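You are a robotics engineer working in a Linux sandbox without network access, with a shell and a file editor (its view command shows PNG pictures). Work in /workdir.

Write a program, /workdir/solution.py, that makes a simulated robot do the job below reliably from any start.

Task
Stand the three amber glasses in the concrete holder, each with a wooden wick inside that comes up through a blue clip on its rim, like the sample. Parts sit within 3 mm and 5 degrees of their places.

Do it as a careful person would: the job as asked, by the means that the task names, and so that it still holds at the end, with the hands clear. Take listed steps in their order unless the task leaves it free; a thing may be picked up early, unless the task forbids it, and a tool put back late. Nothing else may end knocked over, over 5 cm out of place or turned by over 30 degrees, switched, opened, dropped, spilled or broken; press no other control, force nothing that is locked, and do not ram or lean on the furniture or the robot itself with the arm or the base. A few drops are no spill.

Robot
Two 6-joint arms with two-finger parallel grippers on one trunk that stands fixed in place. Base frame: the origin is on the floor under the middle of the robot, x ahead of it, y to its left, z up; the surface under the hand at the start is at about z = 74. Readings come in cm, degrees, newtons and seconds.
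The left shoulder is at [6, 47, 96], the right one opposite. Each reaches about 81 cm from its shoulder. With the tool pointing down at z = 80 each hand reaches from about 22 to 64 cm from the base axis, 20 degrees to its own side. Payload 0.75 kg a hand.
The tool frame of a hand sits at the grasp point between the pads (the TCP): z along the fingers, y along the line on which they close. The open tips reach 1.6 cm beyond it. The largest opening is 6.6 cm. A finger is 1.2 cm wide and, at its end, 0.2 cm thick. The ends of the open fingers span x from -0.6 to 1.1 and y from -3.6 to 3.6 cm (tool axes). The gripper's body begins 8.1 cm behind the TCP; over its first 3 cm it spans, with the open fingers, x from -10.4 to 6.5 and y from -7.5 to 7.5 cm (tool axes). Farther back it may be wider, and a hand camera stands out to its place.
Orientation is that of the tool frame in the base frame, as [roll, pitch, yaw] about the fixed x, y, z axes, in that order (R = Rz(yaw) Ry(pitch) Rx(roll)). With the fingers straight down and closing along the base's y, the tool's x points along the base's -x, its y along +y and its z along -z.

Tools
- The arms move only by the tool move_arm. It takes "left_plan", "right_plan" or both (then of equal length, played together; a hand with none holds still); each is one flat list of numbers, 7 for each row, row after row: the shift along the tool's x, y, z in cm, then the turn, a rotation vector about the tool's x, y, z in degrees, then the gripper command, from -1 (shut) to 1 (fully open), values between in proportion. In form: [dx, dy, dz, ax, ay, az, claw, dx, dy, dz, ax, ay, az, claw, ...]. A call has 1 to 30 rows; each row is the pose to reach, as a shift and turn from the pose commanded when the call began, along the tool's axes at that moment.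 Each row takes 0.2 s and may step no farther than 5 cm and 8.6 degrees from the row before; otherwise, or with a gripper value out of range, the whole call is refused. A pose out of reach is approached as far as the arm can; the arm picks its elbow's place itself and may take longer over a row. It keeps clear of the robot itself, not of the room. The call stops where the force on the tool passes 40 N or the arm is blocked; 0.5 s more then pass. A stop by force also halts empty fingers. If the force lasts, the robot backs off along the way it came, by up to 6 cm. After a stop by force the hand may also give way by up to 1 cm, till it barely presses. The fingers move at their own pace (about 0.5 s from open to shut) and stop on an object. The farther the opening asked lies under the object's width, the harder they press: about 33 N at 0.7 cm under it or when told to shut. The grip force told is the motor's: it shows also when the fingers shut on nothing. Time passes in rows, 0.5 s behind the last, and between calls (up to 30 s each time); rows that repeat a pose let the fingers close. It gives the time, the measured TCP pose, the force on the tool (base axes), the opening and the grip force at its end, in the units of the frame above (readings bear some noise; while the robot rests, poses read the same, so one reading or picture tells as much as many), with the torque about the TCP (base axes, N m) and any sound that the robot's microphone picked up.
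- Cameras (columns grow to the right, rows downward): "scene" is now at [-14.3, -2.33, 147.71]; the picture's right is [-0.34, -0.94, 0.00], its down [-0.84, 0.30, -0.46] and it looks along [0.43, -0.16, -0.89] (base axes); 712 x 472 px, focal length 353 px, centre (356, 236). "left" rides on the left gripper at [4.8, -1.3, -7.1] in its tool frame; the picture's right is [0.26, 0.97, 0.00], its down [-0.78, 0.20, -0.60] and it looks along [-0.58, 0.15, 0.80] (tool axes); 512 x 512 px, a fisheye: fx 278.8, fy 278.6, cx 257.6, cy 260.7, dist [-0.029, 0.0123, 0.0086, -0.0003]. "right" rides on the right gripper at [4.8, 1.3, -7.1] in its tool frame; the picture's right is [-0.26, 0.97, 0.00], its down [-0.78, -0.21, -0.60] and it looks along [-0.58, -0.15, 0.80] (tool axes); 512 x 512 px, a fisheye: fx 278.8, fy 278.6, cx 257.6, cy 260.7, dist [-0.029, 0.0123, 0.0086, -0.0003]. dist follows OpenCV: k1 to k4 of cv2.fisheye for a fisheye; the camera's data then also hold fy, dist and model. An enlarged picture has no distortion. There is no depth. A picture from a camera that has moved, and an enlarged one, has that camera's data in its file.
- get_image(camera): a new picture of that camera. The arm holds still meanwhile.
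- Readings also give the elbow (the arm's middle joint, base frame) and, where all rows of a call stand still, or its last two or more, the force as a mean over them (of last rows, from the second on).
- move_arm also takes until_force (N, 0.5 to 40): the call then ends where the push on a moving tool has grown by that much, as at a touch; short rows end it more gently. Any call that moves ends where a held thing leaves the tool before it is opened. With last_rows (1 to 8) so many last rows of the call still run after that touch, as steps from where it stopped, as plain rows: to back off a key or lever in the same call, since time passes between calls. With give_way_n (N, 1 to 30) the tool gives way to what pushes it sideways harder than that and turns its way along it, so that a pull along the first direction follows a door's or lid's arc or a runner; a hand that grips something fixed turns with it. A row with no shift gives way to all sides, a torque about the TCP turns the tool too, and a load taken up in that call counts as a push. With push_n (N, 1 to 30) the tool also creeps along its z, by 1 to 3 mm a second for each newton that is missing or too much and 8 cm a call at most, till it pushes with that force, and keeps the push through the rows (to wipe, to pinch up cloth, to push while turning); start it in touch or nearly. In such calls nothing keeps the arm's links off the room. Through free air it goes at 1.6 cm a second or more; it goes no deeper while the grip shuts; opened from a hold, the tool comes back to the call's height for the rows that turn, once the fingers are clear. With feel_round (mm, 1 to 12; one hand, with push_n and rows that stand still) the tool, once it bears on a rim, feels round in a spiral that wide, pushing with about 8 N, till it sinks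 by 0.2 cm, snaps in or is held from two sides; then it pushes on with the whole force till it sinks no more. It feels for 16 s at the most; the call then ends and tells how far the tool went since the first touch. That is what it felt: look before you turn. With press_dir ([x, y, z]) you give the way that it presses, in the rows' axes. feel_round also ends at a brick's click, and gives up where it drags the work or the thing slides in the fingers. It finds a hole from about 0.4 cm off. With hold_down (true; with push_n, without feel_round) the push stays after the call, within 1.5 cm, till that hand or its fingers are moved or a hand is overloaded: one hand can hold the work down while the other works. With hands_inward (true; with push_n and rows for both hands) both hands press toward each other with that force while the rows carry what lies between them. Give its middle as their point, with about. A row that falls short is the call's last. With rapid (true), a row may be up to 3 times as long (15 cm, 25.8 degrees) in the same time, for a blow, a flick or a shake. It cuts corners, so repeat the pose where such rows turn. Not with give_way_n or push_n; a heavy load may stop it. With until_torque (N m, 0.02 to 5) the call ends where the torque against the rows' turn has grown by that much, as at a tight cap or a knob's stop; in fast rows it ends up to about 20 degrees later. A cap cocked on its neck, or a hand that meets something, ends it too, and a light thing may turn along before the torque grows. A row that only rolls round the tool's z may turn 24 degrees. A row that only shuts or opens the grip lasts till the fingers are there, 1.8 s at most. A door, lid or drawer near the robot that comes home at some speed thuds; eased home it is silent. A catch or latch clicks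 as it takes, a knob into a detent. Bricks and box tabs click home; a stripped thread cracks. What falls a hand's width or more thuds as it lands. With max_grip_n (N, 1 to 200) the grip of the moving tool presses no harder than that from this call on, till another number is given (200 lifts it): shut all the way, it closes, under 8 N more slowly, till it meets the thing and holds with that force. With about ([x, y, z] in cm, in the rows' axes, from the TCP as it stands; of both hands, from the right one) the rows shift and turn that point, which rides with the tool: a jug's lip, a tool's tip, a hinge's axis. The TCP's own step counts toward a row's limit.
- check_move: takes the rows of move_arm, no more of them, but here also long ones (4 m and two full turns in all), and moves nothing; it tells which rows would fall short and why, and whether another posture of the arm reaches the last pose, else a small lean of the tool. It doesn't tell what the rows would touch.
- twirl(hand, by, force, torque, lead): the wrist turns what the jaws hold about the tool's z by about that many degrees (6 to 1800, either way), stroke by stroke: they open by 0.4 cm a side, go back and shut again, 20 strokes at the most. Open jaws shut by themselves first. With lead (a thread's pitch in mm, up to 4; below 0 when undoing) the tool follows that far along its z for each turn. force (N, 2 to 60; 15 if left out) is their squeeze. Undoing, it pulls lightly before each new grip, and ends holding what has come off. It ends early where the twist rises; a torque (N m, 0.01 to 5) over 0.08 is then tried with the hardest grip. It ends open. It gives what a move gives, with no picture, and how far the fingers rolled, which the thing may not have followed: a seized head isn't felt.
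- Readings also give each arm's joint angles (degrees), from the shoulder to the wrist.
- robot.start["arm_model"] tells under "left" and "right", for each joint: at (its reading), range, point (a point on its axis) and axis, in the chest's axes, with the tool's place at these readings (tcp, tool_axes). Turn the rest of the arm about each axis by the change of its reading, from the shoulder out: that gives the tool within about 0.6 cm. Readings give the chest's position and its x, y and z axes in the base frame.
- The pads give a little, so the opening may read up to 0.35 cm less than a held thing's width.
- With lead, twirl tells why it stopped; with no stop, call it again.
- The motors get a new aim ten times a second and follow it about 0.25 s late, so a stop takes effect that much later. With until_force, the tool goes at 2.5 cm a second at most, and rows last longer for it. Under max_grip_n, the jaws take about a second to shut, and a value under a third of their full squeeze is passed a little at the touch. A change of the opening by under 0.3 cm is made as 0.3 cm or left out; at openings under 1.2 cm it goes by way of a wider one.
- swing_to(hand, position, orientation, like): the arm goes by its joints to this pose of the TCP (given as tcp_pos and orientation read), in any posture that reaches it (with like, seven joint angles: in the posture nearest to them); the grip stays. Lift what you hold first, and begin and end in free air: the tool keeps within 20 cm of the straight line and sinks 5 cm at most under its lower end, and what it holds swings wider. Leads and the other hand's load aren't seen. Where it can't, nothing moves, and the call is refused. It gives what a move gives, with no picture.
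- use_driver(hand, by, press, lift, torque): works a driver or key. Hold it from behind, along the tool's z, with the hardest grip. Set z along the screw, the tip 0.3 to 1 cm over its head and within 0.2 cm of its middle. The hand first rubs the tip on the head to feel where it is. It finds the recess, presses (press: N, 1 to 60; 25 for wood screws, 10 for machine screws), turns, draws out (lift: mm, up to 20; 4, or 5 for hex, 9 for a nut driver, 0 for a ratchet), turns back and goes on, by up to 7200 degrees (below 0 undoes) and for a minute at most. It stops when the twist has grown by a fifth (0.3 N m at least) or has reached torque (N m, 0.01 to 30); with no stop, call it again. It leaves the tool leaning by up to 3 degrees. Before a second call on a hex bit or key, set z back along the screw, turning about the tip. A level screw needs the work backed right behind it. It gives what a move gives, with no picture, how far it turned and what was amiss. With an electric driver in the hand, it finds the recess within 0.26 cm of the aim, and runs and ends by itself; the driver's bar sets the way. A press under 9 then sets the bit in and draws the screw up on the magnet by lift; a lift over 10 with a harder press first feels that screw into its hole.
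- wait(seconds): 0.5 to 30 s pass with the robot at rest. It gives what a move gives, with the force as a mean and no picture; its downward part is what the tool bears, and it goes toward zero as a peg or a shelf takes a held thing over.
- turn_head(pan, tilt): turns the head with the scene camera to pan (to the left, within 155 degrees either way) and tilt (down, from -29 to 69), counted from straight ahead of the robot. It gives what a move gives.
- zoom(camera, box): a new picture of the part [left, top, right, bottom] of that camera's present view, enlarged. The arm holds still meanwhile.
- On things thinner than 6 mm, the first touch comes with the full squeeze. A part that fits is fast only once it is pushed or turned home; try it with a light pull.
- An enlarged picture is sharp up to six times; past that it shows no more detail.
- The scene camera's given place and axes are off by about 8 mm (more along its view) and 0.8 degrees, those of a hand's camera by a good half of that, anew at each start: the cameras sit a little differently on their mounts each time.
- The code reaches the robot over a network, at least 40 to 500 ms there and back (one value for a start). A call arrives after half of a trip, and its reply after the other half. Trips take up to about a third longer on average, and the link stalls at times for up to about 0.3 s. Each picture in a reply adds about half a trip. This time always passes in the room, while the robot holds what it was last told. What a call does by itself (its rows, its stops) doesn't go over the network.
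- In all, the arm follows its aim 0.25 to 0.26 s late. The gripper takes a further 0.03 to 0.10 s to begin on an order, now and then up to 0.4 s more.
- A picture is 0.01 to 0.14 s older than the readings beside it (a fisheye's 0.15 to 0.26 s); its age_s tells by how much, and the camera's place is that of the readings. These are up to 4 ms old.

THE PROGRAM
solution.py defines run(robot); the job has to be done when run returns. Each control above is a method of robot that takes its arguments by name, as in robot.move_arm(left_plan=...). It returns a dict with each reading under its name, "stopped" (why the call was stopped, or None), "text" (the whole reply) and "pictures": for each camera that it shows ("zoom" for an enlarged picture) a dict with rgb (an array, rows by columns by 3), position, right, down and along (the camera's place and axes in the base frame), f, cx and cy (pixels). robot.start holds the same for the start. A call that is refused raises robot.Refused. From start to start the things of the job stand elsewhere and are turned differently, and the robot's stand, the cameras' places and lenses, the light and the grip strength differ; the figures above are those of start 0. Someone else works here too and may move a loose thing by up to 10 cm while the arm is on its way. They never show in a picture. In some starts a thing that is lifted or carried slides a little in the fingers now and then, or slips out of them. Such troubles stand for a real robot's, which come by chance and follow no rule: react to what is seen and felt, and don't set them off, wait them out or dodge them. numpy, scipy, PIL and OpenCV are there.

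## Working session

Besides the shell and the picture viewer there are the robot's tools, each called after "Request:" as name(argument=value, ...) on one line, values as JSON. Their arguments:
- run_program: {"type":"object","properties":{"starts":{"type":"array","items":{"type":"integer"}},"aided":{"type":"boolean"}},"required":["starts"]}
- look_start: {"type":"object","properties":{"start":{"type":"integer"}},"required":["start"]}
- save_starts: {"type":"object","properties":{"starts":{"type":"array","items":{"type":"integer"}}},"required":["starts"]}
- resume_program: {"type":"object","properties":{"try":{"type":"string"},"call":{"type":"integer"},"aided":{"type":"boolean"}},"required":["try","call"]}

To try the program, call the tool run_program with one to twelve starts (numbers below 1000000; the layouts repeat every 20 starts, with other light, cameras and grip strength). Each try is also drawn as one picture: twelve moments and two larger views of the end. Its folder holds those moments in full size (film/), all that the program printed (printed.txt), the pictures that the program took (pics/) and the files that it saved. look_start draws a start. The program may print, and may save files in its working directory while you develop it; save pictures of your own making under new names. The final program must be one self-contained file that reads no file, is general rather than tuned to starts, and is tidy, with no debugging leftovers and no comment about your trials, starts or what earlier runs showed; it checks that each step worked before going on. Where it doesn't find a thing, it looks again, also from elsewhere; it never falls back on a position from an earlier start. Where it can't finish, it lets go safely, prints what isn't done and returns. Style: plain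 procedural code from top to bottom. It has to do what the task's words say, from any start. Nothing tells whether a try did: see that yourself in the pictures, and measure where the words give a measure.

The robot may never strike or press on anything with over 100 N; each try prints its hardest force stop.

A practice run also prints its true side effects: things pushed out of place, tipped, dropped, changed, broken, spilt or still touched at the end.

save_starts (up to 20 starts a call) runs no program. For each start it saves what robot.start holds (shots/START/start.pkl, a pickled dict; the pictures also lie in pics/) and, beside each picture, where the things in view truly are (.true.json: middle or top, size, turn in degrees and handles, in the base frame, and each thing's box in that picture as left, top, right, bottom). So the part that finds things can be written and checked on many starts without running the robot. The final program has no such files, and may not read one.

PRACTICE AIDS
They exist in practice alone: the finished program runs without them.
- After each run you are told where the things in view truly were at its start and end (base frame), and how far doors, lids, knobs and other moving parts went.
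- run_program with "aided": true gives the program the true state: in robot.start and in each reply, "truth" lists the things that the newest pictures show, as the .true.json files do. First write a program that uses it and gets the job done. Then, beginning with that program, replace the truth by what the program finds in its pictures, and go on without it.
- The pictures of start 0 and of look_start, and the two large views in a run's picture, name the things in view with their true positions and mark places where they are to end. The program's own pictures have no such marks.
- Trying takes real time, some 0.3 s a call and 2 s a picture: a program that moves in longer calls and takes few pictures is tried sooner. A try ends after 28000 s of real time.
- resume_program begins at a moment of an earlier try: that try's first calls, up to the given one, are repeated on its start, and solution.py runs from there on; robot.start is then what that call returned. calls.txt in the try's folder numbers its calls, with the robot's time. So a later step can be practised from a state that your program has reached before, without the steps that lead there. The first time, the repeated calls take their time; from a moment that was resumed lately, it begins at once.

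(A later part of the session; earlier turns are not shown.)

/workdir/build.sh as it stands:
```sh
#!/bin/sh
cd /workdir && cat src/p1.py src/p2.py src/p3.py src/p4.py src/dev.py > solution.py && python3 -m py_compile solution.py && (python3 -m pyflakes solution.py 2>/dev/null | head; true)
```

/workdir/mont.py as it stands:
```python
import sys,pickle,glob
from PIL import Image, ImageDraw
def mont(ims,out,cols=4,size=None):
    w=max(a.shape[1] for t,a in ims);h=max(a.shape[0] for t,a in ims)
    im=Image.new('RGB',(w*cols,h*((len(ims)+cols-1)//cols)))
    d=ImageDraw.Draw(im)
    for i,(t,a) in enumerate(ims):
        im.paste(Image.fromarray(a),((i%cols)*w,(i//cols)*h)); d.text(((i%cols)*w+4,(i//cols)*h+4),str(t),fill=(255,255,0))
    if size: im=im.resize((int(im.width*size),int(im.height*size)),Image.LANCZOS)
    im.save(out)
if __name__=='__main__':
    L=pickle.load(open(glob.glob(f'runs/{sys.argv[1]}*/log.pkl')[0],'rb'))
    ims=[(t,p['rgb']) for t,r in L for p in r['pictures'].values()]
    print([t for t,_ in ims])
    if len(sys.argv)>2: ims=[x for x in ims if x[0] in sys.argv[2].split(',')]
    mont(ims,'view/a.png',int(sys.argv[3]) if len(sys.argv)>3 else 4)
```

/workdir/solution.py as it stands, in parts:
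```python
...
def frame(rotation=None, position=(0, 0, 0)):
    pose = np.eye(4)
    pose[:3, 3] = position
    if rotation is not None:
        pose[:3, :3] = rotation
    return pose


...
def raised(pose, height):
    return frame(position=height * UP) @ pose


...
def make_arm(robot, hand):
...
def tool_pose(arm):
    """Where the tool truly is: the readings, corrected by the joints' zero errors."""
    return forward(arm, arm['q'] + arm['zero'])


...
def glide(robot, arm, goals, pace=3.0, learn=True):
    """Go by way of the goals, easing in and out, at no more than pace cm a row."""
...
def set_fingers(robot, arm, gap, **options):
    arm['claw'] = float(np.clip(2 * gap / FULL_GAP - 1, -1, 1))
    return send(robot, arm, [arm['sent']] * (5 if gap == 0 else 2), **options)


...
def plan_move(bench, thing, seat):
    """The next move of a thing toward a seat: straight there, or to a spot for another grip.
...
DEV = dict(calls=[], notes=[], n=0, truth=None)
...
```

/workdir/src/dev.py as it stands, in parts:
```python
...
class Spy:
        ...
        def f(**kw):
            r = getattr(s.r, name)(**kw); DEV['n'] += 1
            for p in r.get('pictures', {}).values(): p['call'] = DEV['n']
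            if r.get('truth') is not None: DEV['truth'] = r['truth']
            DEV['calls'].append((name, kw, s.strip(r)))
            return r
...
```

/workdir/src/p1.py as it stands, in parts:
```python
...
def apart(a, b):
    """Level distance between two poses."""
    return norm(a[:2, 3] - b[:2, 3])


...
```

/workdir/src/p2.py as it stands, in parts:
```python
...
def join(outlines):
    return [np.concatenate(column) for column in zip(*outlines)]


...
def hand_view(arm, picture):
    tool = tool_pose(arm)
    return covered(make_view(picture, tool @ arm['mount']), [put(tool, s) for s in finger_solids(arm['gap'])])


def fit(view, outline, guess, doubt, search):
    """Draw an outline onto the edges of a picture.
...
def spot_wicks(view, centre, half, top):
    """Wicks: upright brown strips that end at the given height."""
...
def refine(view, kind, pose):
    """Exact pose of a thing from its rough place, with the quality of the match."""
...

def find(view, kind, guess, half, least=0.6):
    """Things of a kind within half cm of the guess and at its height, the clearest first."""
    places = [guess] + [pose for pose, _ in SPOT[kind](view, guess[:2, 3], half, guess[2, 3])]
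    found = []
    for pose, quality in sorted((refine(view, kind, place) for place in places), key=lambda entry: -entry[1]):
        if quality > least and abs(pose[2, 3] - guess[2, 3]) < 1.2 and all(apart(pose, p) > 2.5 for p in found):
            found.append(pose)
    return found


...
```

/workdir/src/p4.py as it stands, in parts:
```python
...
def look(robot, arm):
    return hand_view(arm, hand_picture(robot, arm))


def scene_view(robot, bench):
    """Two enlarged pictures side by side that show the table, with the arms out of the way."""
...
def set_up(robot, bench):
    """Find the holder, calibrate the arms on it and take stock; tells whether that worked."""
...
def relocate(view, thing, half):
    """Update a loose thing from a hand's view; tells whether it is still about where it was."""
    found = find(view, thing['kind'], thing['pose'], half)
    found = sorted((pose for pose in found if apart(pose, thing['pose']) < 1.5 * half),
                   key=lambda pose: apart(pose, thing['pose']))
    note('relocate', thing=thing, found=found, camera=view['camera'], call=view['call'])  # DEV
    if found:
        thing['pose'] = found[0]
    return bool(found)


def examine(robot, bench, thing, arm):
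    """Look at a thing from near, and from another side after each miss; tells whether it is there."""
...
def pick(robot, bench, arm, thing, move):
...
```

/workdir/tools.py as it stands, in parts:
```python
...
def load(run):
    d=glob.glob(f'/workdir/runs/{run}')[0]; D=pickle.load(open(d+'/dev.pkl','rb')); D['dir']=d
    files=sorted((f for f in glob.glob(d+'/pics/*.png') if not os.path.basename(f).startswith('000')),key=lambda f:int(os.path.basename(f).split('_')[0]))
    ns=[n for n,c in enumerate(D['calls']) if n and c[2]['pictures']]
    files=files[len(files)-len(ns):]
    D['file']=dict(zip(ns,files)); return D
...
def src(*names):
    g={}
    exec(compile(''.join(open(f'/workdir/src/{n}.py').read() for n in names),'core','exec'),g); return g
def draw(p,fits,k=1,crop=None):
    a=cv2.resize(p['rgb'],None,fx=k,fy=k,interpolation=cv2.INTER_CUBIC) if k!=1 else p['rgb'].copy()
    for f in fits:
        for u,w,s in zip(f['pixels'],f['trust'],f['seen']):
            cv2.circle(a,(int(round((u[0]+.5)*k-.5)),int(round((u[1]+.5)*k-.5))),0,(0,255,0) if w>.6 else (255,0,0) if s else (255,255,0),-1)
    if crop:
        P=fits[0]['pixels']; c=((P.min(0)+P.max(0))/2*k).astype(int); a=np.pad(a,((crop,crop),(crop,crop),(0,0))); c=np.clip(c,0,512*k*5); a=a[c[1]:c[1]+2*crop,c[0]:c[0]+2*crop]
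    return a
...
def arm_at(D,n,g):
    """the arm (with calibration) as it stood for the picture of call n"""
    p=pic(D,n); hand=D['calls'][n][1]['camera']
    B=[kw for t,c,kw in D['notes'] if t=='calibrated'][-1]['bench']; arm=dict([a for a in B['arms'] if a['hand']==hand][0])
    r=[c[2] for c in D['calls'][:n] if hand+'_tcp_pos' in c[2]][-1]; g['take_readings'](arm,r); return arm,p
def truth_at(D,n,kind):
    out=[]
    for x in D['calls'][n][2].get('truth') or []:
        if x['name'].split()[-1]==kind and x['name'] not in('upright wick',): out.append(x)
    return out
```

Request:
run_program(starts=[8,9,10,14,15,17], aided=true)

```text
start 8: the program ran to its end; ended at 732 s after 306 calls; force stops 0; side effects: none; picture: runs/017_start8/film.png
truly, at the start (base frame, cm): amber glass middle [48.4, 21.7, 76.9], turned -141.0 degrees; wooden wick middle [38.9, -15.8, 79.4], turned -78.0 degrees; blue centring clip middle [35.1, 6.6, 75.1], turned -174.0 degrees; amber glass middle [32.8, 13.7, 76.9], turned -97.0 degrees; wooden wick middle [39.2, -20.0, 79.4], turned -98.0 degrees; blue centring clip middle [33.5, -3.8, 75.1], turned 87.0 degrees; amber glass middle [31.5, 21.6, 76.9], turned -153.0 degrees; wooden wick middle [39.5, -24.2, 79.4], turned -71.0 degrees; blue centring clip middle [30.4, -14.1, 75.1], turned 168.0 degrees; wick rack middle [39.2, -20.0, 74.9], turned -86.0 degrees; grey concrete holder middle [45.5, 3.0, 75.1], turned -90.0 degrees; glued sample middle [33.8, 35.0, 79.5], turned -110.0 degrees; desk socket switch middle [57.3, -25.5, 77.0], turned to 12.0 degrees (shut -12.0, open 12.0); warming table plug middle [57.6, -29.7, 78.0], turned 90.0 degrees; green felt pad middle [58.0, 15.0, 75.1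]; black bottle cap middle [66.0, 21.0, 83.2], turned 74.0 degrees
truly, at the end (base frame, cm): amber glass middle [45.5, 11.2, 78.1], turned -131.0 degrees; wooden wick middle [45.5, 2.9, 80.4], turned -130.0 degrees; blue centring clip middle [45.0, 10.7, 81.3], turned 142.0 degrees; amber glass middle [45.4, -5.2, 78.1], turned -67.0 degrees; wooden wick middle [45.4, -5.2, 80.4], turned -130.0 degrees; blue centring clip middle [45.1, 3.3, 81.3], turned 50.0 degrees; amber glass middle [45.5, 3.0, 78.1], turned 177.0 degrees; wooden wick middle [45.5, 11.1, 80.4], turned -40.0 degrees; blue centring clip middle [45.9, -5.6, 81.3], turned -130.0 degrees; glued sample middle [33.8, 35.0, 79.5], turned -110.0 degrees; wick rack middle [39.2, -20.0, 74.9], turned -86.0 degrees; warming table plug middle [57.6, -29.7, 78.0], turned 90.0 degrees; gift box lid middle [60.0, 34.5, 77.1], turned 86.0 degrees; brown gift box middle [60.0, 34.5, 75.7], turned 86.0 degrees; desk socket switch middle [57.3, -25.5, 77.0], turned to 12.0 degrees (shut -12.0, open 12.0); black bottle cap middle [66.0, 21.0, 83.2], turned 74.0 degrees
truly, parts that move: desk socket switch turns from -12 (shut) to 12 (open) degrees: 12 at the start, 12 to 12 on the way, 12 at the end; brown clothes peg jaw turns from 0 (shut) to 12 (open) degrees: -0 at the start, -0 to -0 on the way, -0 at the end
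57 not seen glass [31.33 21.4 ]
57 TROUBLE
186 TROUBLE
calls 306 cpu 33

start 9: the program ran to its end; ended at 728 s after 280 calls; force stops 0; side effects: none; picture: runs/017_start9/film.png
truly, at the start (base frame, cm): amber glass middle [37.3, 12.8, 76.9], turned 171.0 degrees; wooden wick middle [43.2, -24.8, 79.4], turned -61.0 degrees; blue centring clip middle [53.7, 23.1, 75.1], turned -26.0 degrees; amber glass middle [34.5, 23.4, 76.9], turned 22.0 degrees; wooden wick middle [44.7, -28.7, 79.4], turned -81.0 degrees; blue centring clip middle [34.9, -21.9, 75.1], turned 93.0 degrees; amber glass middle [36.7, -11.2, 76.9], turned -105.0 degrees; wooden wick middle [46.2, -32.6, 79.4], turned -54.0 degrees; blue centring clip middle [36.8, -0.3, 75.1], turned 93.0 degrees; wick rack middle [44.7, -28.7, 74.9], turned -69.0 degrees; grey concrete holder middle [50.5, -2.0, 75.1], turned -90.0 degrees; desk socket switch middle [62.3, -30.5, 77.0], turned to 12.0 degrees (shut -12.0, open 12.0); warming table plug middle [62.6, -34.7, 78.0], turned 90.0 degrees; glued sample middle [49.3, 33.4, 79.5], turned -98.0 degrees
truly, at the end (base frame, cm): amber glass middle [50.5, -10.3, 78.1], turned 152.0 degrees; wooden wick middle [50.6, 6.2, 80.5], turned -132.0 degrees; blue centring clip middle [50.9, 5.9, 81.3], turned -128.0 degrees; amber glass middle [50.5, 6.3, 78.1], turned 12.0 degrees; wooden wick middle [50.4, -1.9, 80.4], turned -130.0 degrees; blue centring clip middle [50.1, -9.9, 81.3], turned 41.0 degrees; amber glass middle [50.4, -2.0, 78.1], turned -105.0 degrees; wooden wick middle [50.6, -10.3, 80.4], turned 41.0 degrees; blue centring clip middle [50.0, -1.6, 81.3], turned 51.0 degrees; glued sample middle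 [49.3, 33.4, 79.5], turned -98.0 degrees; wick rack middle [44.6, -28.7, 74.9], turned -69.0 degrees; warming table plug middle [62.6, -34.7, 78.0], turned 90.0 degrees; desk socket switch middle [62.3, -30.5, 77.0], turned to 12.0 degrees (shut -12.0, open 12.0); gift box lid middle [65.0, 29.5, 77.1], turned 86.0 degrees; brown gift box middle [65.0, 29.5, 75.7], turned 86.0 degrees
truly, parts that move: desk socket switch turns from -12 (shut) to 12 (open) degrees: 12 at the start, 12 to 12 on the way, 12 at the end; brown clothes peg jaw turns from 0 (shut) to 12 (open) degrees: -0 at the start, -0 to -0 on the way, -0 at the end
calls 280 cpu 24

start 10: the program ran to its end; ended at 783 s after 334 calls; force stops 0; side effects: none; picture: runs/017_start10/film.png
truly, at the start (base frame, cm): amber glass middle [33.6, 37.3, 76.9], turned -165.0 degrees; wooden wick middle [50.1, -15.1, 79.4], turned -92.0 degrees; blue centring clip middle [36.0, -7.6, 75.1], turned 60.0 degrees; amber glass middle [28.5, 14.1, 76.9], turned 89.0 degrees; wooden wick middle [49.4, -19.2, 79.4], turned -112.0 degrees; blue centring clip middle [35.2, -16.9, 75.1], turned 66.0 degrees; amber glass middle [34.4, 22.6, 76.9], turned 19.0 degrees; wooden wick middle [48.7, -23.4, 79.4], turned -85.0 degrees; blue centring clip middle [39.8, -32.8, 75.1], turned 170.0 degrees; grey concrete holder middle [45.5, 3.0, 75.1], turned -90.0 degrees; glued sample middle [44.7, 31.4, 79.5], turned -91.0 degrees; wick rack middle [49.4, -19.2, 74.9], turned -100.0 degrees; green felt pad middle [58.0, 15.0, 75.1]; black bottle cap middle [66.0, 21.0, 83.2], turned 74.0 degrees; desk socket switch middle [57.3, -25.5, 77.0], turned to 12.0 degrees (shut -12.0, open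 12.0); warming table plug middle [57.6, -29.7, 78.0], turned 90.0 degrees
truly, at the end (base frame, cm): amber glass middle [45.6, 11.2, 78.1], turned 165.0 degrees; wooden wick middle [45.7, 3.1, 80.4], turned -131.0 degrees; blue centring clip middle [45.3, 3.5, 81.3], turned 49.0 degrees; amber glass middle [45.5, -5.1, 78.1], turned 70.0 degrees; wooden wick middle [45.6, -5.1, 80.4], turned -130.0 degrees; blue centring clip middle [45.1, 10.8, 81.3], turned 140.0 degrees; amber glass middle [45.6, 3.0, 78.1], turned 8.0 degrees; wooden wick middle [45.6, 11.3, 80.5], turned -40.0 degrees; blue centring clip middle [46.0, -5.5, 81.3], turned -130.0 degrees; glued sample middle [44.7, 31.4, 79.5], turned -91.0 degrees; warming table plug middle [57.6, -29.7, 78.0], turned 90.0 degrees; gift box lid middle [60.0, 34.5, 77.1], turned 86.0 degrees; desk socket switch middle [57.3, -25.5, 77.0], turned to 12.0 degrees (shut -12.0, open 12.0); brown gift box middle [60.0, 34.5, 75.7], turned 86.0 degrees; wick rack middle [49.4, -19.3, 74.9], turned -99.0 degrees; black bottle cap middle [66.0, 21.0, 83.2], turned 74.0 degrees
truly, parts that move: desk socket switch turns from -12 (shut) to 12 (open) degrees: 12 at the start, 12 to 12 on the way, 12 at the end; brown clothes peg jaw turns from 0 (shut) to 12 (open) degrees: -0 at the start, -0 to -0 on the way, -0 at the end; scale tare key slides from 0 (shut) to 2 (open) mm: -0 at the start, -0 to -0 on the way, -0 at the end
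290 TROUBLE
calls 334 cpu 28

start 14: the program ran to its end; ended at 773 s after 324 calls; force stops 0; side effects: none; picture: runs/017_start14/film.png
truly, at the start (base frame, cm): amber glass middle [53.5, 21.8, 76.9], turned -135.0 degrees; wooden wick middle [46.4, -20.1, 79.4], turned -65.0 degrees; blue centring clip middle [40.4, 3.5, 75.1], turned 155.0 degrees; amber glass middle [42.6, 21.8, 76.9], turned -37.0 degrees; wooden wick middle [47.7, -24.1, 79.4], turned -85.0 degrees; blue centring clip middle [39.0, -8.2, 75.1], turned 57.0 degrees; amber glass middle [32.1, 18.6, 76.9], turned 7.0 degrees; wooden wick middle [49.0, -28.1, 79.4], turned -58.0 degrees; blue centring clip middle [36.8, -31.3, 75.1], turned -65.0 degrees; wick rack middle [47.7, -24.1, 74.9], turned -73.0 degrees; desk socket switch middle [62.3, -25.5, 77.0], turned to 12.0 degrees (shut -12.0, open 12.0); warming table plug middle [62.6, -29.7, 78.0], turned 90.0 degrees; grey concrete holder middle [50.5, 3.0, 75.1], turned -90.0 degrees
truly, at the end (base frame, cm): amber glass middle [50.6, 11.2, 78.1], turned -115.0 degrees; wooden wick middle [50.5, 11.2, 80.4], turned -39.0 degrees; blue centring clip middle [51.0, 2.5, 81.3], turned -130.0 degrees; amber glass middle [50.5, 3.0, 78.1], turned -47.0 degrees; wooden wick middle [50.5, -5.2, 80.4], turned -139.0 degrees; blue centring clip middle [50.1, -4.6, 81.3], turned 41.0 degrees; amber glass middle [50.5, -5.1, 78.1], turned -22.0 degrees; wooden wick middle [50.6, 3.1, 80.4], turned 50.0 degrees; blue centring clip middle [50.8, 11.6, 81.3], turned -39.0 degrees; glued sample middle [44.0, 38.0, 79.5], turned -97.0 degrees; wick rack middle [47.6, -24.1, 74.9], turned -74.0 degrees; warming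 table plug middle [62.6, -29.7, 78.0], turned 90.0 degrees; gift box lid middle [65.0, 34.5, 77.1], turned 86.0 degrees; desk socket switch middle [62.3, -25.5, 77.0], turned to 12.0 degrees (shut -12.0, open 12.0); brown gift box middle [65.0, 34.5, 75.7], turned 86.0 degrees
truly, parts that move: desk socket switch turns from -12 (shut) to 12 (open) degrees: 12 at the start, 12 to 12 on the way, 12 at the end; brown clothes peg jaw turns from 0 (shut) to 12 (open) degrees: -0 at the start, -0 to -0 on the way, -0 at the end
130 TROUBLE
calls 324 cpu 28

start 15: the program ran to its end; ended at 718 s after 308 calls; force stops 0; side effects: none; picture: runs/017_start15/film.png
truly, at the start (base frame, cm): amber glass middle [49.8, 26.3, 76.9], turned 154.0 degrees; wooden wick middle [48.0, -16.2, 79.4], turned -96.0 degrees; blue centring clip middle [40.0, -6.0, 75.1], turned -148.0 degrees; amber glass middle [39.1, 17.0, 76.9], turned -7.0 degrees; wooden wick middle [47.0, -20.3, 79.4], turned -116.0 degrees; blue centring clip middle [43.3, -37.2, 75.1], turned -65.0 degrees; amber glass middle [37.7, 34.0, 76.9], turned -54.0 degrees; wooden wick middle [45.9, -24.4, 79.4], turned -89.0 degrees; blue centring clip middle [38.1, -15.8, 75.1], turned 161.0 degrees; wick rack middle [47.0, -20.3, 74.9], turned -104.0 degrees; grey concrete holder middle [50.5, 3.0, 75.1], turned -90.0 degrees; glued sample middle [51.2, 37.3, 79.5], turned -100.0 degrees; green felt pad middle [63.0, 15.0, 75.1]; black bottle cap middle [71.0, 21.0, 83.2], turned 74.0 degrees; gift box lid middle [65.0, 34.5, 77.1], turned 86.0 degrees; desk socket switch middle [62.3, -25.5, 77.0], turned to 12.0 degrees (shut -12.0, open 12.0)
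truly, at the end (base frame, cm): amber glass middle [50.6, 11.2, 78.1], turned 124.0 degrees; wooden wick middle [50.6, 11.2, 80.4], turned -40.0 degrees; blue centring clip middle [51.1, 2.4, 81.3], turned -131.0 degrees; amber glass middle [50.5, 2.9, 78.1], turned -7.0 degrees; wooden wick middle [50.5, -5.1, 80.4], turned -140.0 degrees; blue centring clip middle [50.9, 11.6, 81.3], turned -40.0 degrees; amber glass middle [50.4, -5.1, 78.1], turned -104.0 degrees; wooden wick middle [50.6, 3.0, 80.5], turned -130.0 degrees; blue centring clip middle [50.8, -5.6, 81.3], turned -139.0 degrees; glued sample middle [51.2, 37.3, 79.5], turned -100.0 degrees; wick rack middle [46.6, -20.4, 74.9], turned -105.0 degrees; warming table plug middle [62.6, -29.7, 78.0], turned 90.0 degrees; gift box lid middle [65.0, 34.5, 77.1], turned 86.0 degrees; desk socket switch middle [62.3, -25.5, 77.0], turned to 12.0 degrees (shut -12.0, open 12.0); brown gift box middle [65.0, 34.5, 75.7], turned 86.0 degrees
truly, parts that move: desk socket switch turns from -12 (shut) to 12 (open) degrees: 12 at the start, 12 to 12 on the way, 12 at the end; white clothes peg jaw turns from 0 (shut) to 12 (open) degrees: -0 at the start, -0 to -0 on the way, -0 at the end; brown clothes peg jaw turns from 0 (shut) to 12 (open) degrees: -0 at the start, -0 to -0 on the way, -0 at the end; scale tare key slides from 0 (shut) to 2 (open) mm: -0 at the start, -0 to -0 on the way, -0 at the end
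calls 308 cpu 25

start 17: the program ran to its end; ended at 834 s after 326 calls; force stops 0; side effects: none; picture: runs/017_start17/film.png
truly, at the start (base frame, cm): amber glass middle [49.3, 27.5, 76.9], turned -16.0 degrees; wooden wick middle [45.7, -10.3, 79.4], turned -48.0 degrees; blue centring clip middle [36.6, 9.1, 75.1], turned 119.0 degrees; amber glass middle [41.1, 24.5, 76.9], turned -162.0 degrees; wooden wick middle [48.1, -13.8, 79.4], turned -68.0 degrees; blue centring clip middle [40.5, -27.3, 75.1], turned 145.0 degrees; amber glass middle [32.9, 30.1, 76.9], turned -99.0 degrees; wooden wick middle [50.4, -17.3, 79.4], turned -41.0 degrees; blue centring clip middle [40.7, -0.3, 75.1], turned -134.0 degrees; wick rack middle [48.1, -13.8, 74.9], turned -56.0 degrees; grey concrete holder middle [50.5, 8.0, 75.1], turned -90.0 degrees; glued sample middle [49.9, 42.2, 79.5], turned -99.0 degrees; black bottle cap middle [71.0, 26.0, 83.2], turned 74.0 degrees; green felt pad middle [63.0, 20.0, 75.1]; gift box lid middle [65.0, 39.5, 77.1], turned 86.0 degrees; desk socket switch middle [62.3, -20.5, 77.0], turned to 12.0 degrees (shut -12.0, open 12.0)
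truly, at the end (base frame, cm): amber glass middle [50.5, 8.1, 78.1], turned -26.0 degrees; wooden wick middle [50.5, -0.2, 80.4], turned 49.0 degrees; blue centring clip middle [50.1, 0.2, 81.3], turned 50.0 degrees; amber glass middle [50.4, -0.1, 78.1], turned 148.0 degrees; wooden wick middle [50.6, 16.2, 80.4], turned -31.0 degrees; blue centring clip middle [50.3, 15.6, 81.3], turned 149.0 degrees; amber glass middle [50.6, 16.2, 78.1], turned -119.0 degrees; wooden wick middle [50.5, 8.0, 80.4], turned 140.0 degrees; blue centring clip middle [50.9, 8.4, 81.3], turned -41.0 degrees; glued sample middle [49.9, 42.2, 79.5], turned -99.0 degrees; gift box lid middle [65.0, 39.5, 77.1], turned 86.0 degrees; brown gift box middle [65.0, 39.5, 75.7], turned 86.0 degrees; warming table plug middle [62.6, -24.7, 78.0], turned 90.0 degrees; wick rack middle [47.9, -13.9, 74.9], turned -55.0 degrees; desk socket switch middle [62.3, -20.5, 77.0], turned to 12.0 degrees (shut -12.0, open 12.0)
truly, parts that move: desk socket switch turns from -12 (shut) to 12 (open) degrees: 12 at the start, 12 to 12 on the way, 12 at the end; scale power key slides from 0 (shut) to 2 (open) mm: -0 at the start, -0 to -0 on the way, -0 at the end; brown clothes peg jaw turns from 0 (shut) to 12 (open) degrees: -0 at the start, -0 to -0 on the way, -0 at the end
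calls 326 cpu 29
```

```bash
cd /workdir; ls runs/017_start8 runs/017_start8/film | head -40; cat > t_sum.py <<'E'
from tools import *
import sys,re
V={}
for pat in sys.argv[1:]:
  for d in sorted(glob.glob('runs/'+pat)):
    D=load(os.path.basename(d)); S=D['said']
    for i,s in enumerate(S):
        if 'TROUBLE' in s or 'amiss' in s: print(d[5:],' / '.join(x for x in S[max(i-3,0):i+3] if 'check' not in x or 'amiss' in s))
        if ' check ' in s:
            k=s.split()[3]; V.setdefault(k,[]).append([float(x) for x in re.findall(r'-?\d+\.\d*',s)])
        if 'calibrated' in s: V.setdefault('cal',[]).append([float(x) for x in s.split()[2:]])
    for t,n,kw in D['notes']:
        if t=='holder': V.setdefault('holder',[]).append([kw['quality'],kw['shift']])
        if t=='hold': V.setdefault('hold '+kw['kind'],[]).append([kw['quality']])
        if t=='seat': V.setdefault('seat '+kw['kind'],[]).append([kw['quality']])
for k,v in V.items():
    v=np.array(v); print(k,len(v),'min',v.min(0),'p5',np.percentile(v,5,0),'med',np.median(v,0),'p95',np.percentile(v,95,0),'max',v.max(0))
E
python3 t_sum.py '017*'
```

```text
runs/017_start8:
calls.txt
dev.pkl
film
film.png
pics
printed.txt
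solution.py

runs/017_start8/film:
00_0s.png
01_23s.png
02_66s.png
03_102s.png
04_128s.png
05_178s.png
06_240s.png
07_303s.png
08_378s.png
09_474s.png
10_623s.png
11_732s.png
017_start10 266 clip [ 36. -17.] right 0 None / 287 clip [31.  1.] left 0 2 / 290 TROUBLE / 295 survey 0 0 1 sample 1
017_start14 127 clip [40. -9.] right 20 0 / 130 TROUBLE / 134 survey 0 2 3 sample 1
017_start8 34 glass [33. 14.] left 25 0 / 57 not seen glass [31.33 21.4 ] / 57 TROUBLE / 60 survey 2 3 3 sample 1
017_start8 183 clip [34. -4.] left 15 1 / 186 TROUBLE / 191 survey 0 1 2 sample 1
cal 6 min [10. 10. 16.] p5 [10.  10.  16.5] med [10. 10. 20.] p95 [10.  10.  25.5] max [10. 10. 26.]
rim 82 min [ 0.61  0.1  -0.33] p5 [ 0.67  0.2  -0.2 ] med [ 0.88  0.9  -0.01] p95 [0.97 2.4  0.08] max [0.98 3.6  0.16]
wick 21 min [ 0.64 -0.06 -0.13] p5 [ 0.71 -0.04 -0.13] med [ 0.77  0.09 -0.02] p95 [0.83 0.15 0.15] max [0.83 0.15 0.17]
clip 39 min [ 0.73  0.61  0.1  -0.1  -0.2   1.28] p5 [ 0.74  0.74  0.2  -0.08 -0.15  1.3 ] med [ 0.93  0.92  0.6   0.06 -0.04  1.4 ] p95 [0.96 0.98 0.96 0.22 0.05 1.47] max [0.96 0.98 1.8  0.28 0.09 1.61]
holder 10 min [0.61 0.  ] p5 [0.64 0.  ] med [0.76 0.  ] p95 [0.83 0.18] max [0.83 0.18]
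hold glass 36 min [0.44] p5 [0.52] med [0.81] p95 [0.88] max [0.89]
seat glass 18 min [0.57] p5 [0.71] med [0.83] p95 [0.87] max [0.9]
hold wick 48 min [0.76] p5 [0.85] med [0.93] p95 [0.97] max [0.98]
seat wick 18 min [0.63] p5 [0.7] med [0.95] p95 [0.97] max [0.97]
hold clip 44 min [0.66] p5 [0.85] med [0.92] p95 [0.95] max [0.97]
seat clip 18 min [0.69] p5 [0.72] med [0.91] p95 [0.96] max [0.97]
```

```bash
cd /workdir && cat > t_t.py <<'E'
from tools import *
import sys
g=src('p1','p2','p3'); globals().update(g); ims=[]
for a in sys.argv[1:]:
    run,n=a.split(':'); n=int(n); D=load(run)
    kw=[k for t,m,k in D['notes'] if t=='relocate' and m<=n][-1]; n=kw['call']; th=kw['thing']
    arm,p=arm_at(D,n,g); v=hand_view(arm,p)
    print(run,n,th['kind'],th['pose'][:3,3],[f[:3,3] for f in kw['found']],'truth',[(x['centre'],x['tilt']) for x in truth_at(D,n,th['kind'])])
    G,q=refine(v,th['kind'],th['pose']); print('  refine',round(q,2),G[:3,3])
    ims.append((a,draw(p,[v['fit']])[:430]))
mont(ims,'view/a.png',4)
E
python3 t_t.py 017_start10:290 017_start14:130 017_start8:57 017_start8:186
```

```text
017_start10 290 clip [30.68  0.79 76.03] [] truth [([45.3, 3.5, 81.3], 0), ([34.7, 3.9, 75.1], 0), ([46.0, -5.5, 81.3], 0)]
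  refine 0.1 [32.54  0.93 76.05]
017_start14 130 clip [40.17 -8.67 76.09] [] truth [([40.4, 3.5, 75.1], 0), ([34.7, -5.5, 75.1], 0), ([36.8, -31.3, 75.1], 0)]
  refine 0.1 [39.97 -7.07 76.18]
017_start8 57 glass [31.33 21.4  79.8 ] [] truth [([48.4, 21.7, 76.9], 0), ([45.4, -5.2, 78.1], 0), ([31.5, 21.6, 76.9], 0)]
  refine 0.59 [31.16 21.64 79.77]
017_start8 186 clip [34.15 -3.96 75.89] [] truth [([35.1, 6.6, 75.1], 0), ([30.4, 3.1, 75.1], 0), ([45.9, -5.6, 81.3], 0)]
  refine 0.0 [34.08 -3.82 75.89]
```

View /workdir/view/a.png

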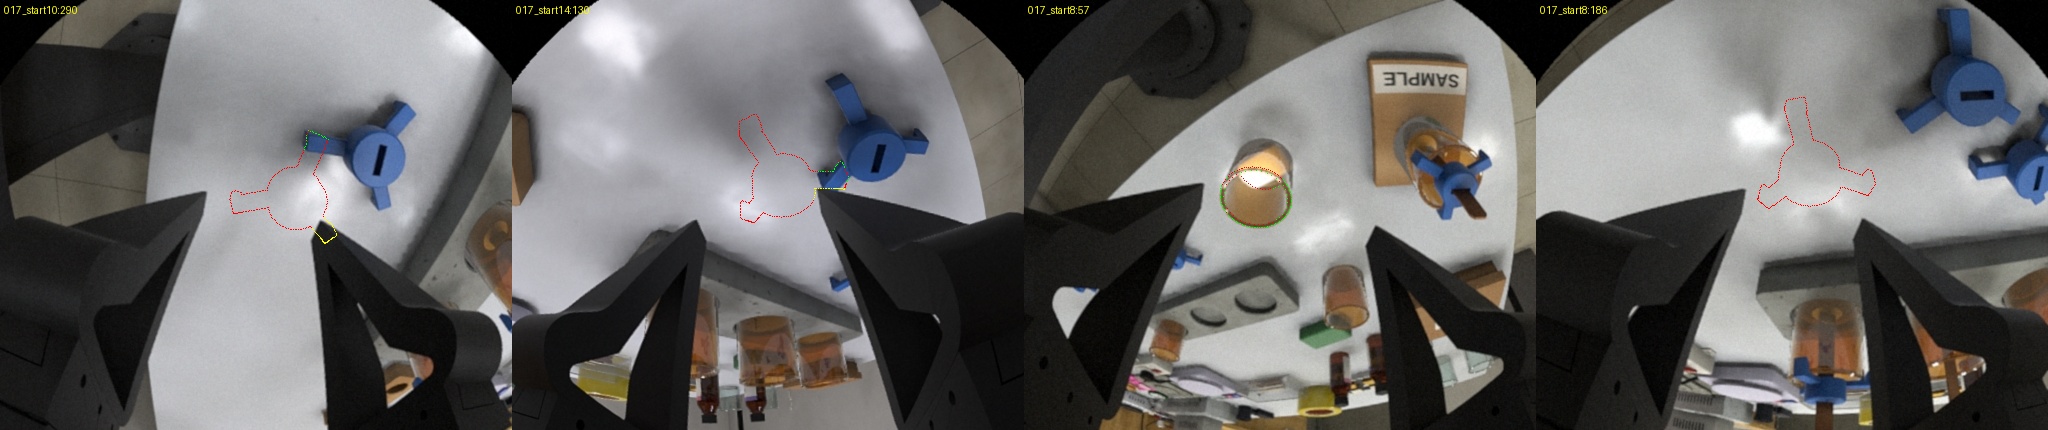

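```bash
cd /workdir && python3 - <<'E'
def sub(path,a,b):
    s=open(path).read(); assert s.count(a)==1,(path,a,s.count(a)); open(path,'w').write(s.replace(a,b))
sub('src/p2.py',"def find(view, kind, guess, half, least=0.6):","def find(view, kind, guess, half, least):")
sub('src/p4.py',"found = find(view, thing['kind'], thing['pose'], half)","found = find(view, thing['kind'], thing['pose'], half, 0.48 if thing['kind'] == 'glass' else 0.6)")
E
cat > src/drop.py <<'E'

# experiment: lift each thing, drop it, and see how it lands
def _run(robot):
    bench = dict(arms=[make_arm(robot, hand) for hand in ('left', 'right')], things=[], fixtures=[], samples=[],
                 misses=[], setbacks=[], scene_shift=np.zeros(3))
    set_up(robot, bench)
    for k, thing in enumerate(sorted(bench['things'], key=lambda t: t['kind'])):
        move = plan_move(bench, thing, None); arm = bench['arms'][move['arm']]
        if not examine(robot, bench, thing, arm): continue
        move = plan_move(bench, thing, None); arm = bench['arms'][move['arm']]
        if not pick(robot, bench, arm, thing, move): print('no pick'); continue
        goal = frame(position=(-1.5 * (k % 3 == 1), 0, 1.8 + 3 * (k % 3 == 2))) @ tool_pose(arm)
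        glide(robot, arm, [goal]); set_fingers(robot, arm, arm['gap'] + 0.8); arm['load'] = None
        robot.wait(seconds=1); v = look(robot, arm)
        x = min([x for x in DEV['truth'] if x['name'].split()[-1] == thing['kind']], key=lambda x: norm(x['centre'][:2] - thing['pose'][:2, 3]), default=None)
        print(DEV['n'], thing['kind'], k % 3, thing['pose'][:2, 3].round(1), x and (x['centre'], x['tilt']))
        glide(robot, arm, [raised(tool_pose(arm), 5)])
    scene_view(robot, bench)
E
./build.sh; cat src/drop.py >> solution.py
```

```text
(no output)
```

Request:
run_program(starts=[8,17], aided=true)

```text
start 8: the program ran to its end; ended at 152 s after 65 calls; force stops 0; side effects: none; picture: runs/018_start8/film.png
truly, at the start (base frame, cm): amber glass middle [48.4, 21.7, 76.9], turned -141.0 degrees; wooden wick middle [38.9, -15.8, 79.4], turned -78.0 degrees; blue centring clip middle [35.1, 6.6, 75.1], turned -174.0 degrees; amber glass middle [32.8, 13.7, 76.9], turned -97.0 degrees; wooden wick middle [39.2, -20.0, 79.4], turned -98.0 degrees; blue centring clip middle [33.5, -3.8, 75.1], turned 87.0 degrees; amber glass middle [31.5, 21.6, 76.9], turned -153.0 degrees; wooden wick middle [39.5, -24.2, 79.4], turned -71.0 degrees; blue centring clip middle [30.4, -14.1, 75.1], turned 168.0 degrees; wick rack middle [39.2, -20.0, 74.9], turned -86.0 degrees; grey concrete holder middle [45.5, 3.0, 75.1], turned -90.0 degrees; glued sample middle [33.8, 35.0, 79.5], turned -110.0 degrees; desk socket switch middle [57.3, -25.5, 77.0], turned to 12.0 degrees (shut -12.0, open 12.0); warming table plug middle [57.6, -29.7, 78.0], turned 90.0 degrees; green felt pad middle [58.0, 15.0, 75.1]; black bottle cap middle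 [66.0, 21.0, 83.2], turned 74.0 degrees
truly, at the end (base frame, cm): amber glass middle [48.4, 21.7, 76.9], turned -141.0 degrees; wooden wick middle [38.9, -15.8, 79.4], turned -78.0 degrees; blue centring clip middle [33.5, 6.7, 75.1], turned -175.0 degrees; amber glass middle [32.8, 13.7, 76.9], turned -97.0 degrees; wooden wick middle [39.2, -20.0, 79.4], turned -98.0 degrees; blue centring clip middle [33.9, -4.4, 75.1], turned 88.0 degrees; amber glass middle [31.5, 21.6, 76.9], turned -153.0 degrees; wooden wick middle [39.5, -24.2, 79.4], turned -71.0 degrees; blue centring clip middle [30.4, -14.1, 75.1], turned 168.0 degrees; grey concrete holder middle [45.5, 3.0, 75.1], turned -90.0 degrees; green felt pad middle [58.0, 15.0, 75.1]; glued sample middle [33.8, 35.0, 79.5], turned -110.0 degrees; wick rack middle [39.2, -20.0, 74.9], turned -86.0 degrees; black bottle cap middle [66.0, 21.0, 83.2], turned 74.0 degrees; black bottle cap middle [69.0, 13.0, 83.2], turned 105.0 degrees; lavender oil bottle middle [66.0, 21.0, 78.8], turned 74.0 degrees
truly, parts that move: desk socket switch turns from -12 (shut) to 12 (open) degrees: 12 at the start, 12 to 12 on the way, 12 at the end
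47 clip 0 [34.2 -3.5] ([33.9, -4.4, 75.1], 0)
64 clip 1 [34.8  7.4] ([33.5, 6.7, 75.1], 0)
Traceback (most recent call last):
  File "solution.py", line 1361, in run
    try: _run(Spy(robot))
         ~~~~^^^^^^^^^^^^
  File "solution.py", line 1372, in _run
    move = plan_move(bench, thing, None); arm = bench['arms'][move['arm']]
                                                              ~~~~^^^^^^^
KeyError: 'arm'

calls 65 cpu 11

start 17: the program ran to its end; ended at 408 s after 179 calls; force stops 0; side effects: none; picture: runs/018_start17/film.png
truly, at the start (base frame, cm): amber glass middle [49.3, 27.5, 76.9], turned -16.0 degrees; wooden wick middle [45.7, -10.3, 79.4], turned -48.0 degrees; blue centring clip middle [36.6, 9.1, 75.1], turned 119.0 degrees; amber glass middle [41.1, 24.5, 76.9], turned -162.0 degrees; wooden wick middle [48.1, -13.8, 79.4], turned -68.0 degrees; blue centring clip middle [40.5, -27.3, 75.1], turned 145.0 degrees; amber glass middle [32.9, 30.1, 76.9], turned -99.0 degrees; wooden wick middle [50.4, -17.3, 79.4], turned -41.0 degrees; blue centring clip middle [40.7, -0.3, 75.1], turned -134.0 degrees; wick rack middle [48.1, -13.8, 74.9], turned -56.0 degrees; grey concrete holder middle [50.5, 8.0, 75.1], turned -90.0 degrees; glued sample middle [49.9, 42.2, 79.5], turned -99.0 degrees; black bottle cap middle [71.0, 26.0, 83.2], turned 74.0 degrees; green felt pad middle [63.0, 20.0, 75.1]; gift box lid middle [65.0, 39.5, 77.1], turned 86.0 degrees; desk socket switch middle [62.3, -20.5, 77.0], turned to 12.0 degrees (shut -12.0, open 12.0)
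truly, at the end (base frame, cm): amber glass middle [47.9, 27.6, 76.9], turned -16.0 degrees; wooden wick middle [43.7, -10.5, 80.4], turned -42.0 degrees; blue centring clip middle [40.5, 15.4, 75.1], turned 116.0 degrees; amber glass middle [40.7, 25.0, 76.9], turned -162.0 degrees; wooden wick middle [47.7, -14.0, 79.4], turned -72.0 degrees; blue centring clip middle [40.6, -27.3, 75.1], turned 145.0 degrees; amber glass middle [33.0, 30.0, 76.9], turned -100.0 degrees; wooden wick middle [50.0, -17.4, 79.4], turned -45.0 degrees; blue centring clip middle [39.1, -0.3, 75.1], turned -134.0 degrees; glued sample middle [49.9, 42.2, 79.5], turned -99.0 degrees; gift box lid middle [65.0, 39.5, 77.1], turned 86.0 degrees; wick rack middle [47.7, -14.0, 74.9], turned -57.0 degrees; warming table plug middle [62.6, -24.7, 78.0], turned 90.0 degrees; brown gift box middle [65.0, 39.5, 75.7], turned 86.0 degrees; desk socket switch middle [62.3, -20.5, 77.0], turned to 12.0 degrees (shut -12.0, open 12.0)
truly, parts that move: desk socket switch turns from -12 (shut) to 12 (open) degrees: 12 at the start, 12 to 12 on the way, 12 at the end; scale power key slides from 0 (shut) to 2 (open) mm: -0 at the start, -0 to -0 on the way, -0 at the end; brown clothes peg jaw turns from 0 (shut) to 12 (open) degrees: -0 at the start, -0 to -0 on the way, -0 at the end
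no pick
53 clip 1 [41.2  0.3] ([39.1, -0.3, 75.1], 0)
70 clip 2 [ 42.2 -26.6] ([40.6, -27.3, 75.1], 0)
88 glass 0 [41.7 24.9] ([40.7, 25.0, 76.9], 0)
105 glass 1 [50.  27.9] ([47.9, 27.6, 76.9], 0)
122 glass 2 [33.6 30.3] ([33.0, 30.0, 76.9], 0)
140 wick 0 [ 49.1 -13.5] ([47.9, -14.0, 79.4], 0)
158 wick 1 [ 46.6 -10.4] ([43.7, -10.5, 80.4], 0)
175 wick 2 [ 51.5 -17.3] ([50.0, -17.4, 79.4], 0)
calls 179 cpu 19
```

```bash
cd /workdir && cat > t_r3.py <<'E'
from tools import *
import sys
g=src('p1','p2','p3','p4'); g['note']=lambda *a,**k:0; globals().update(g)
res={}
for run in ['017_start%d'%i for i in (8,9,15,17)]:
    D=load(run)
    for t,n,kw in D['notes']:
        if not(t=='relocate' and kw['thing']['kind']=='wick' and kw['found']): continue
        G=kw['found'][0]; arm,p=arm_at(D,n,g); v=hand_view(arm,p)
        if v['camera'][2,3]-G[2,3]<13: continue
        out=[]
        for dz in (-1,.8,1.8):
            H=frame(position=(dz*.6,0,dz))@G
            F=sorted(((refine(v,'wick',P)) for P,_ in spot_wicks(v,H[:2,3],2.5,H[2,3])),key=lambda f:apart(f[0],G))
            out.append(f"{F[0][1]:.2f} {(F[0][0]-G)[:3,3]}" if F else 'none')
        print(run[9:],n,round(G[2,3],1),round(refine(v,'wick',G)[1],2),*out,sep=' | ')
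E
time python3 t_r3.py
```

```text
8 | 109 | 84.0 | 0.93 | 0.92 [ 0.42  0.35 -0.75] | 0.72 [0.11 0.06 0.74] | 0.77 [-0.71 -0.57  1.59]
8 | 158 | 83.8 | 0.92 | 0.91 [ 0.39  0.37 -0.75] | 0.72 [0.2  0.18 1.01] | 0.72 [-0.2  -0.19  2.35]
8 | 228 | 84.0 | 0.94 | 0.93 [ 0.41  0.29 -0.68] | 0.68 [0.21 0.14 0.76] | 0.82 [-0.89 -0.61  1.51]
8 | 250 | 83.3 | 0.94 | 0.94 [ 0.29 -0.61 -0.88] | 0.94 [-0.21  0.44  0.68] | 0.87 [-0.46  0.91  1.7 ]
9 | 103 | 83.9 | 0.91 | 0.90 [ 0.45  0.19 -0.66] | 0.89 [-0.31 -0.13  0.45] | 0.84 [-0.91 -0.38  1.31]
9 | 158 | 83.9 | 0.92 | 0.91 [ 0.45  0.23 -0.7 ] | 0.88 [-0.29 -0.16  0.43] | 0.67 [-0.37 -0.22  1.86]
9 | 210 | 84.0 | 0.92 | 0.76 [ 0.06  0.04 -0.77] | 0.90 [-0.21 -0.14  0.34] | 0.78 [-0.82 -0.54  1.57]
15 | 105 | 83.9 | 0.91 | 0.90 [ 0.52  0.33 -0.8 ] | 0.89 [-0.33 -0.22  0.54] | 0.70 [-0.24 -0.19  1.75]
15 | 154 | 83.9 | 0.92 | 0.92 [ 0.56  0.32 -0.83] | 0.70 [0.16 0.06 0.75] | 0.74 [-0.6  -0.35  1.62]
15 | 205 | 83.9 | 0.91 | 0.91 [ 0.46  0.35 -0.77] | 0.70 [0.18 0.1  0.66] | 0.66 [-0.49 -0.42  1.84]
15 | 227 | 83.5 | 0.84 | 0.83 [ 0.32 -0.49 -0.76] | 0.85 [-0.31  0.49  0.76] | 0.83 [-0.61  0.96  1.5 ]
17 | 95 | 83.9 | 0.91 | 0.74 [ 0.03  0.02 -0.63] | 0.74 [0.23 0.17 0.91] | 0.76 [-0.36 -0.34  2.  ]
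17 | 151 | 83.9 | 0.92 | 0.91 [ 0.39  0.27 -0.6 ] | 0.68 [0.15 0.11 0.78] | 0.66 [-0.47 -0.31  1.93]
17 | 174 | 83.4 | 0.94 | 0.92 [ 0.28 -0.51 -0.79] | 0.93 [-0.21  0.37  0.6 ] | 0.90 [-0.51  0.92  1.44]
17 | 230 | 84.0 | 0.93 | 0.78 [-0.   -0.01 -0.76] | 0.69 [0.16 0.11 0.82] | 0.73 [-0.6  -0.53  1.75]
17 | 252 | 83.2 | 0.94 | 0.93 [ 0.32 -0.52 -0.83] | 0.92 [-0.25  0.41  0.62] | 0.91 [-0.61  1.01  1.5 ]
real	0m19.514s
user	0m19.364s
sys	0m0.200s
```

```bash
cd /workdir && cat > t_r3.py <<'E'
from tools import *
import sys
g=src('p1','p2','p3','p4'); g['note']=lambda *a,**k:0; globals().update(g)
res={}
for run in ['017_start%d'%i for i in (8,9,10,14,15,17)]+['016_start%d'%i for i in (1,12,13)]:
    D=load(run)
    for t,n,kw in D['notes']:
        if not(t=='relocate' and kw['thing']['kind']=='wick' and kw['found']): continue
        G=kw['found'][0]; arm,p=arm_at(D,n,g); v=hand_view(arm,p); c=v['camera'][:3,3]
        x=min(truth_at(D,n,'wick'),key=lambda x:norm(x['centre'][:2]-G[:2,3]),default=None)
        if not x: continue
        zt=x['centre'][2]+4.65; ray=(G[:3,3]-c)/(G[2,3]-c[2]); out=[]
        for dz in (-.9,.9):
            H=frame(position=ray*dz)@G
            F,q=fit(v,wick_outline,H,(3,3,3,.1,.1,10),.2); out.append(F[2,3]-zt)
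        res.setdefault(('far' if c[2]-G[2,3]>13 else 'near',zt<83.6),[]).append(out)
for k,r in res.items(): r=np.array(r); print(k,len(r),r.mean(0),r.std(0),np.sort(r.ravel())[[0,1,2,-3,-2,-1]])
E
time python3 t_r3.py
```

```text
('far', False) 27 [-0.23 -0.18] [0.09 0.21] [-0.46 -0.46 -0.36 -0.06 -0.03  0.78]
('near', False) 27 [-0.2  0.1] [0.37 0.84] [-1.46 -1.44 -1.1   0.38  2.89  2.89]
('near', True) 25 [0.08 0.48] [0.11 0.9 ] [-0.12 -0.12 -0.07  2.26  2.53  3.41]
('far', True) 14 [0.28 0.42] [0.41 0.43] [-0.35 -0.31 -0.21  1.14  1.16  1.16]
real	0m9.235s
user	0m9.116s
sys	0m0.232s
```

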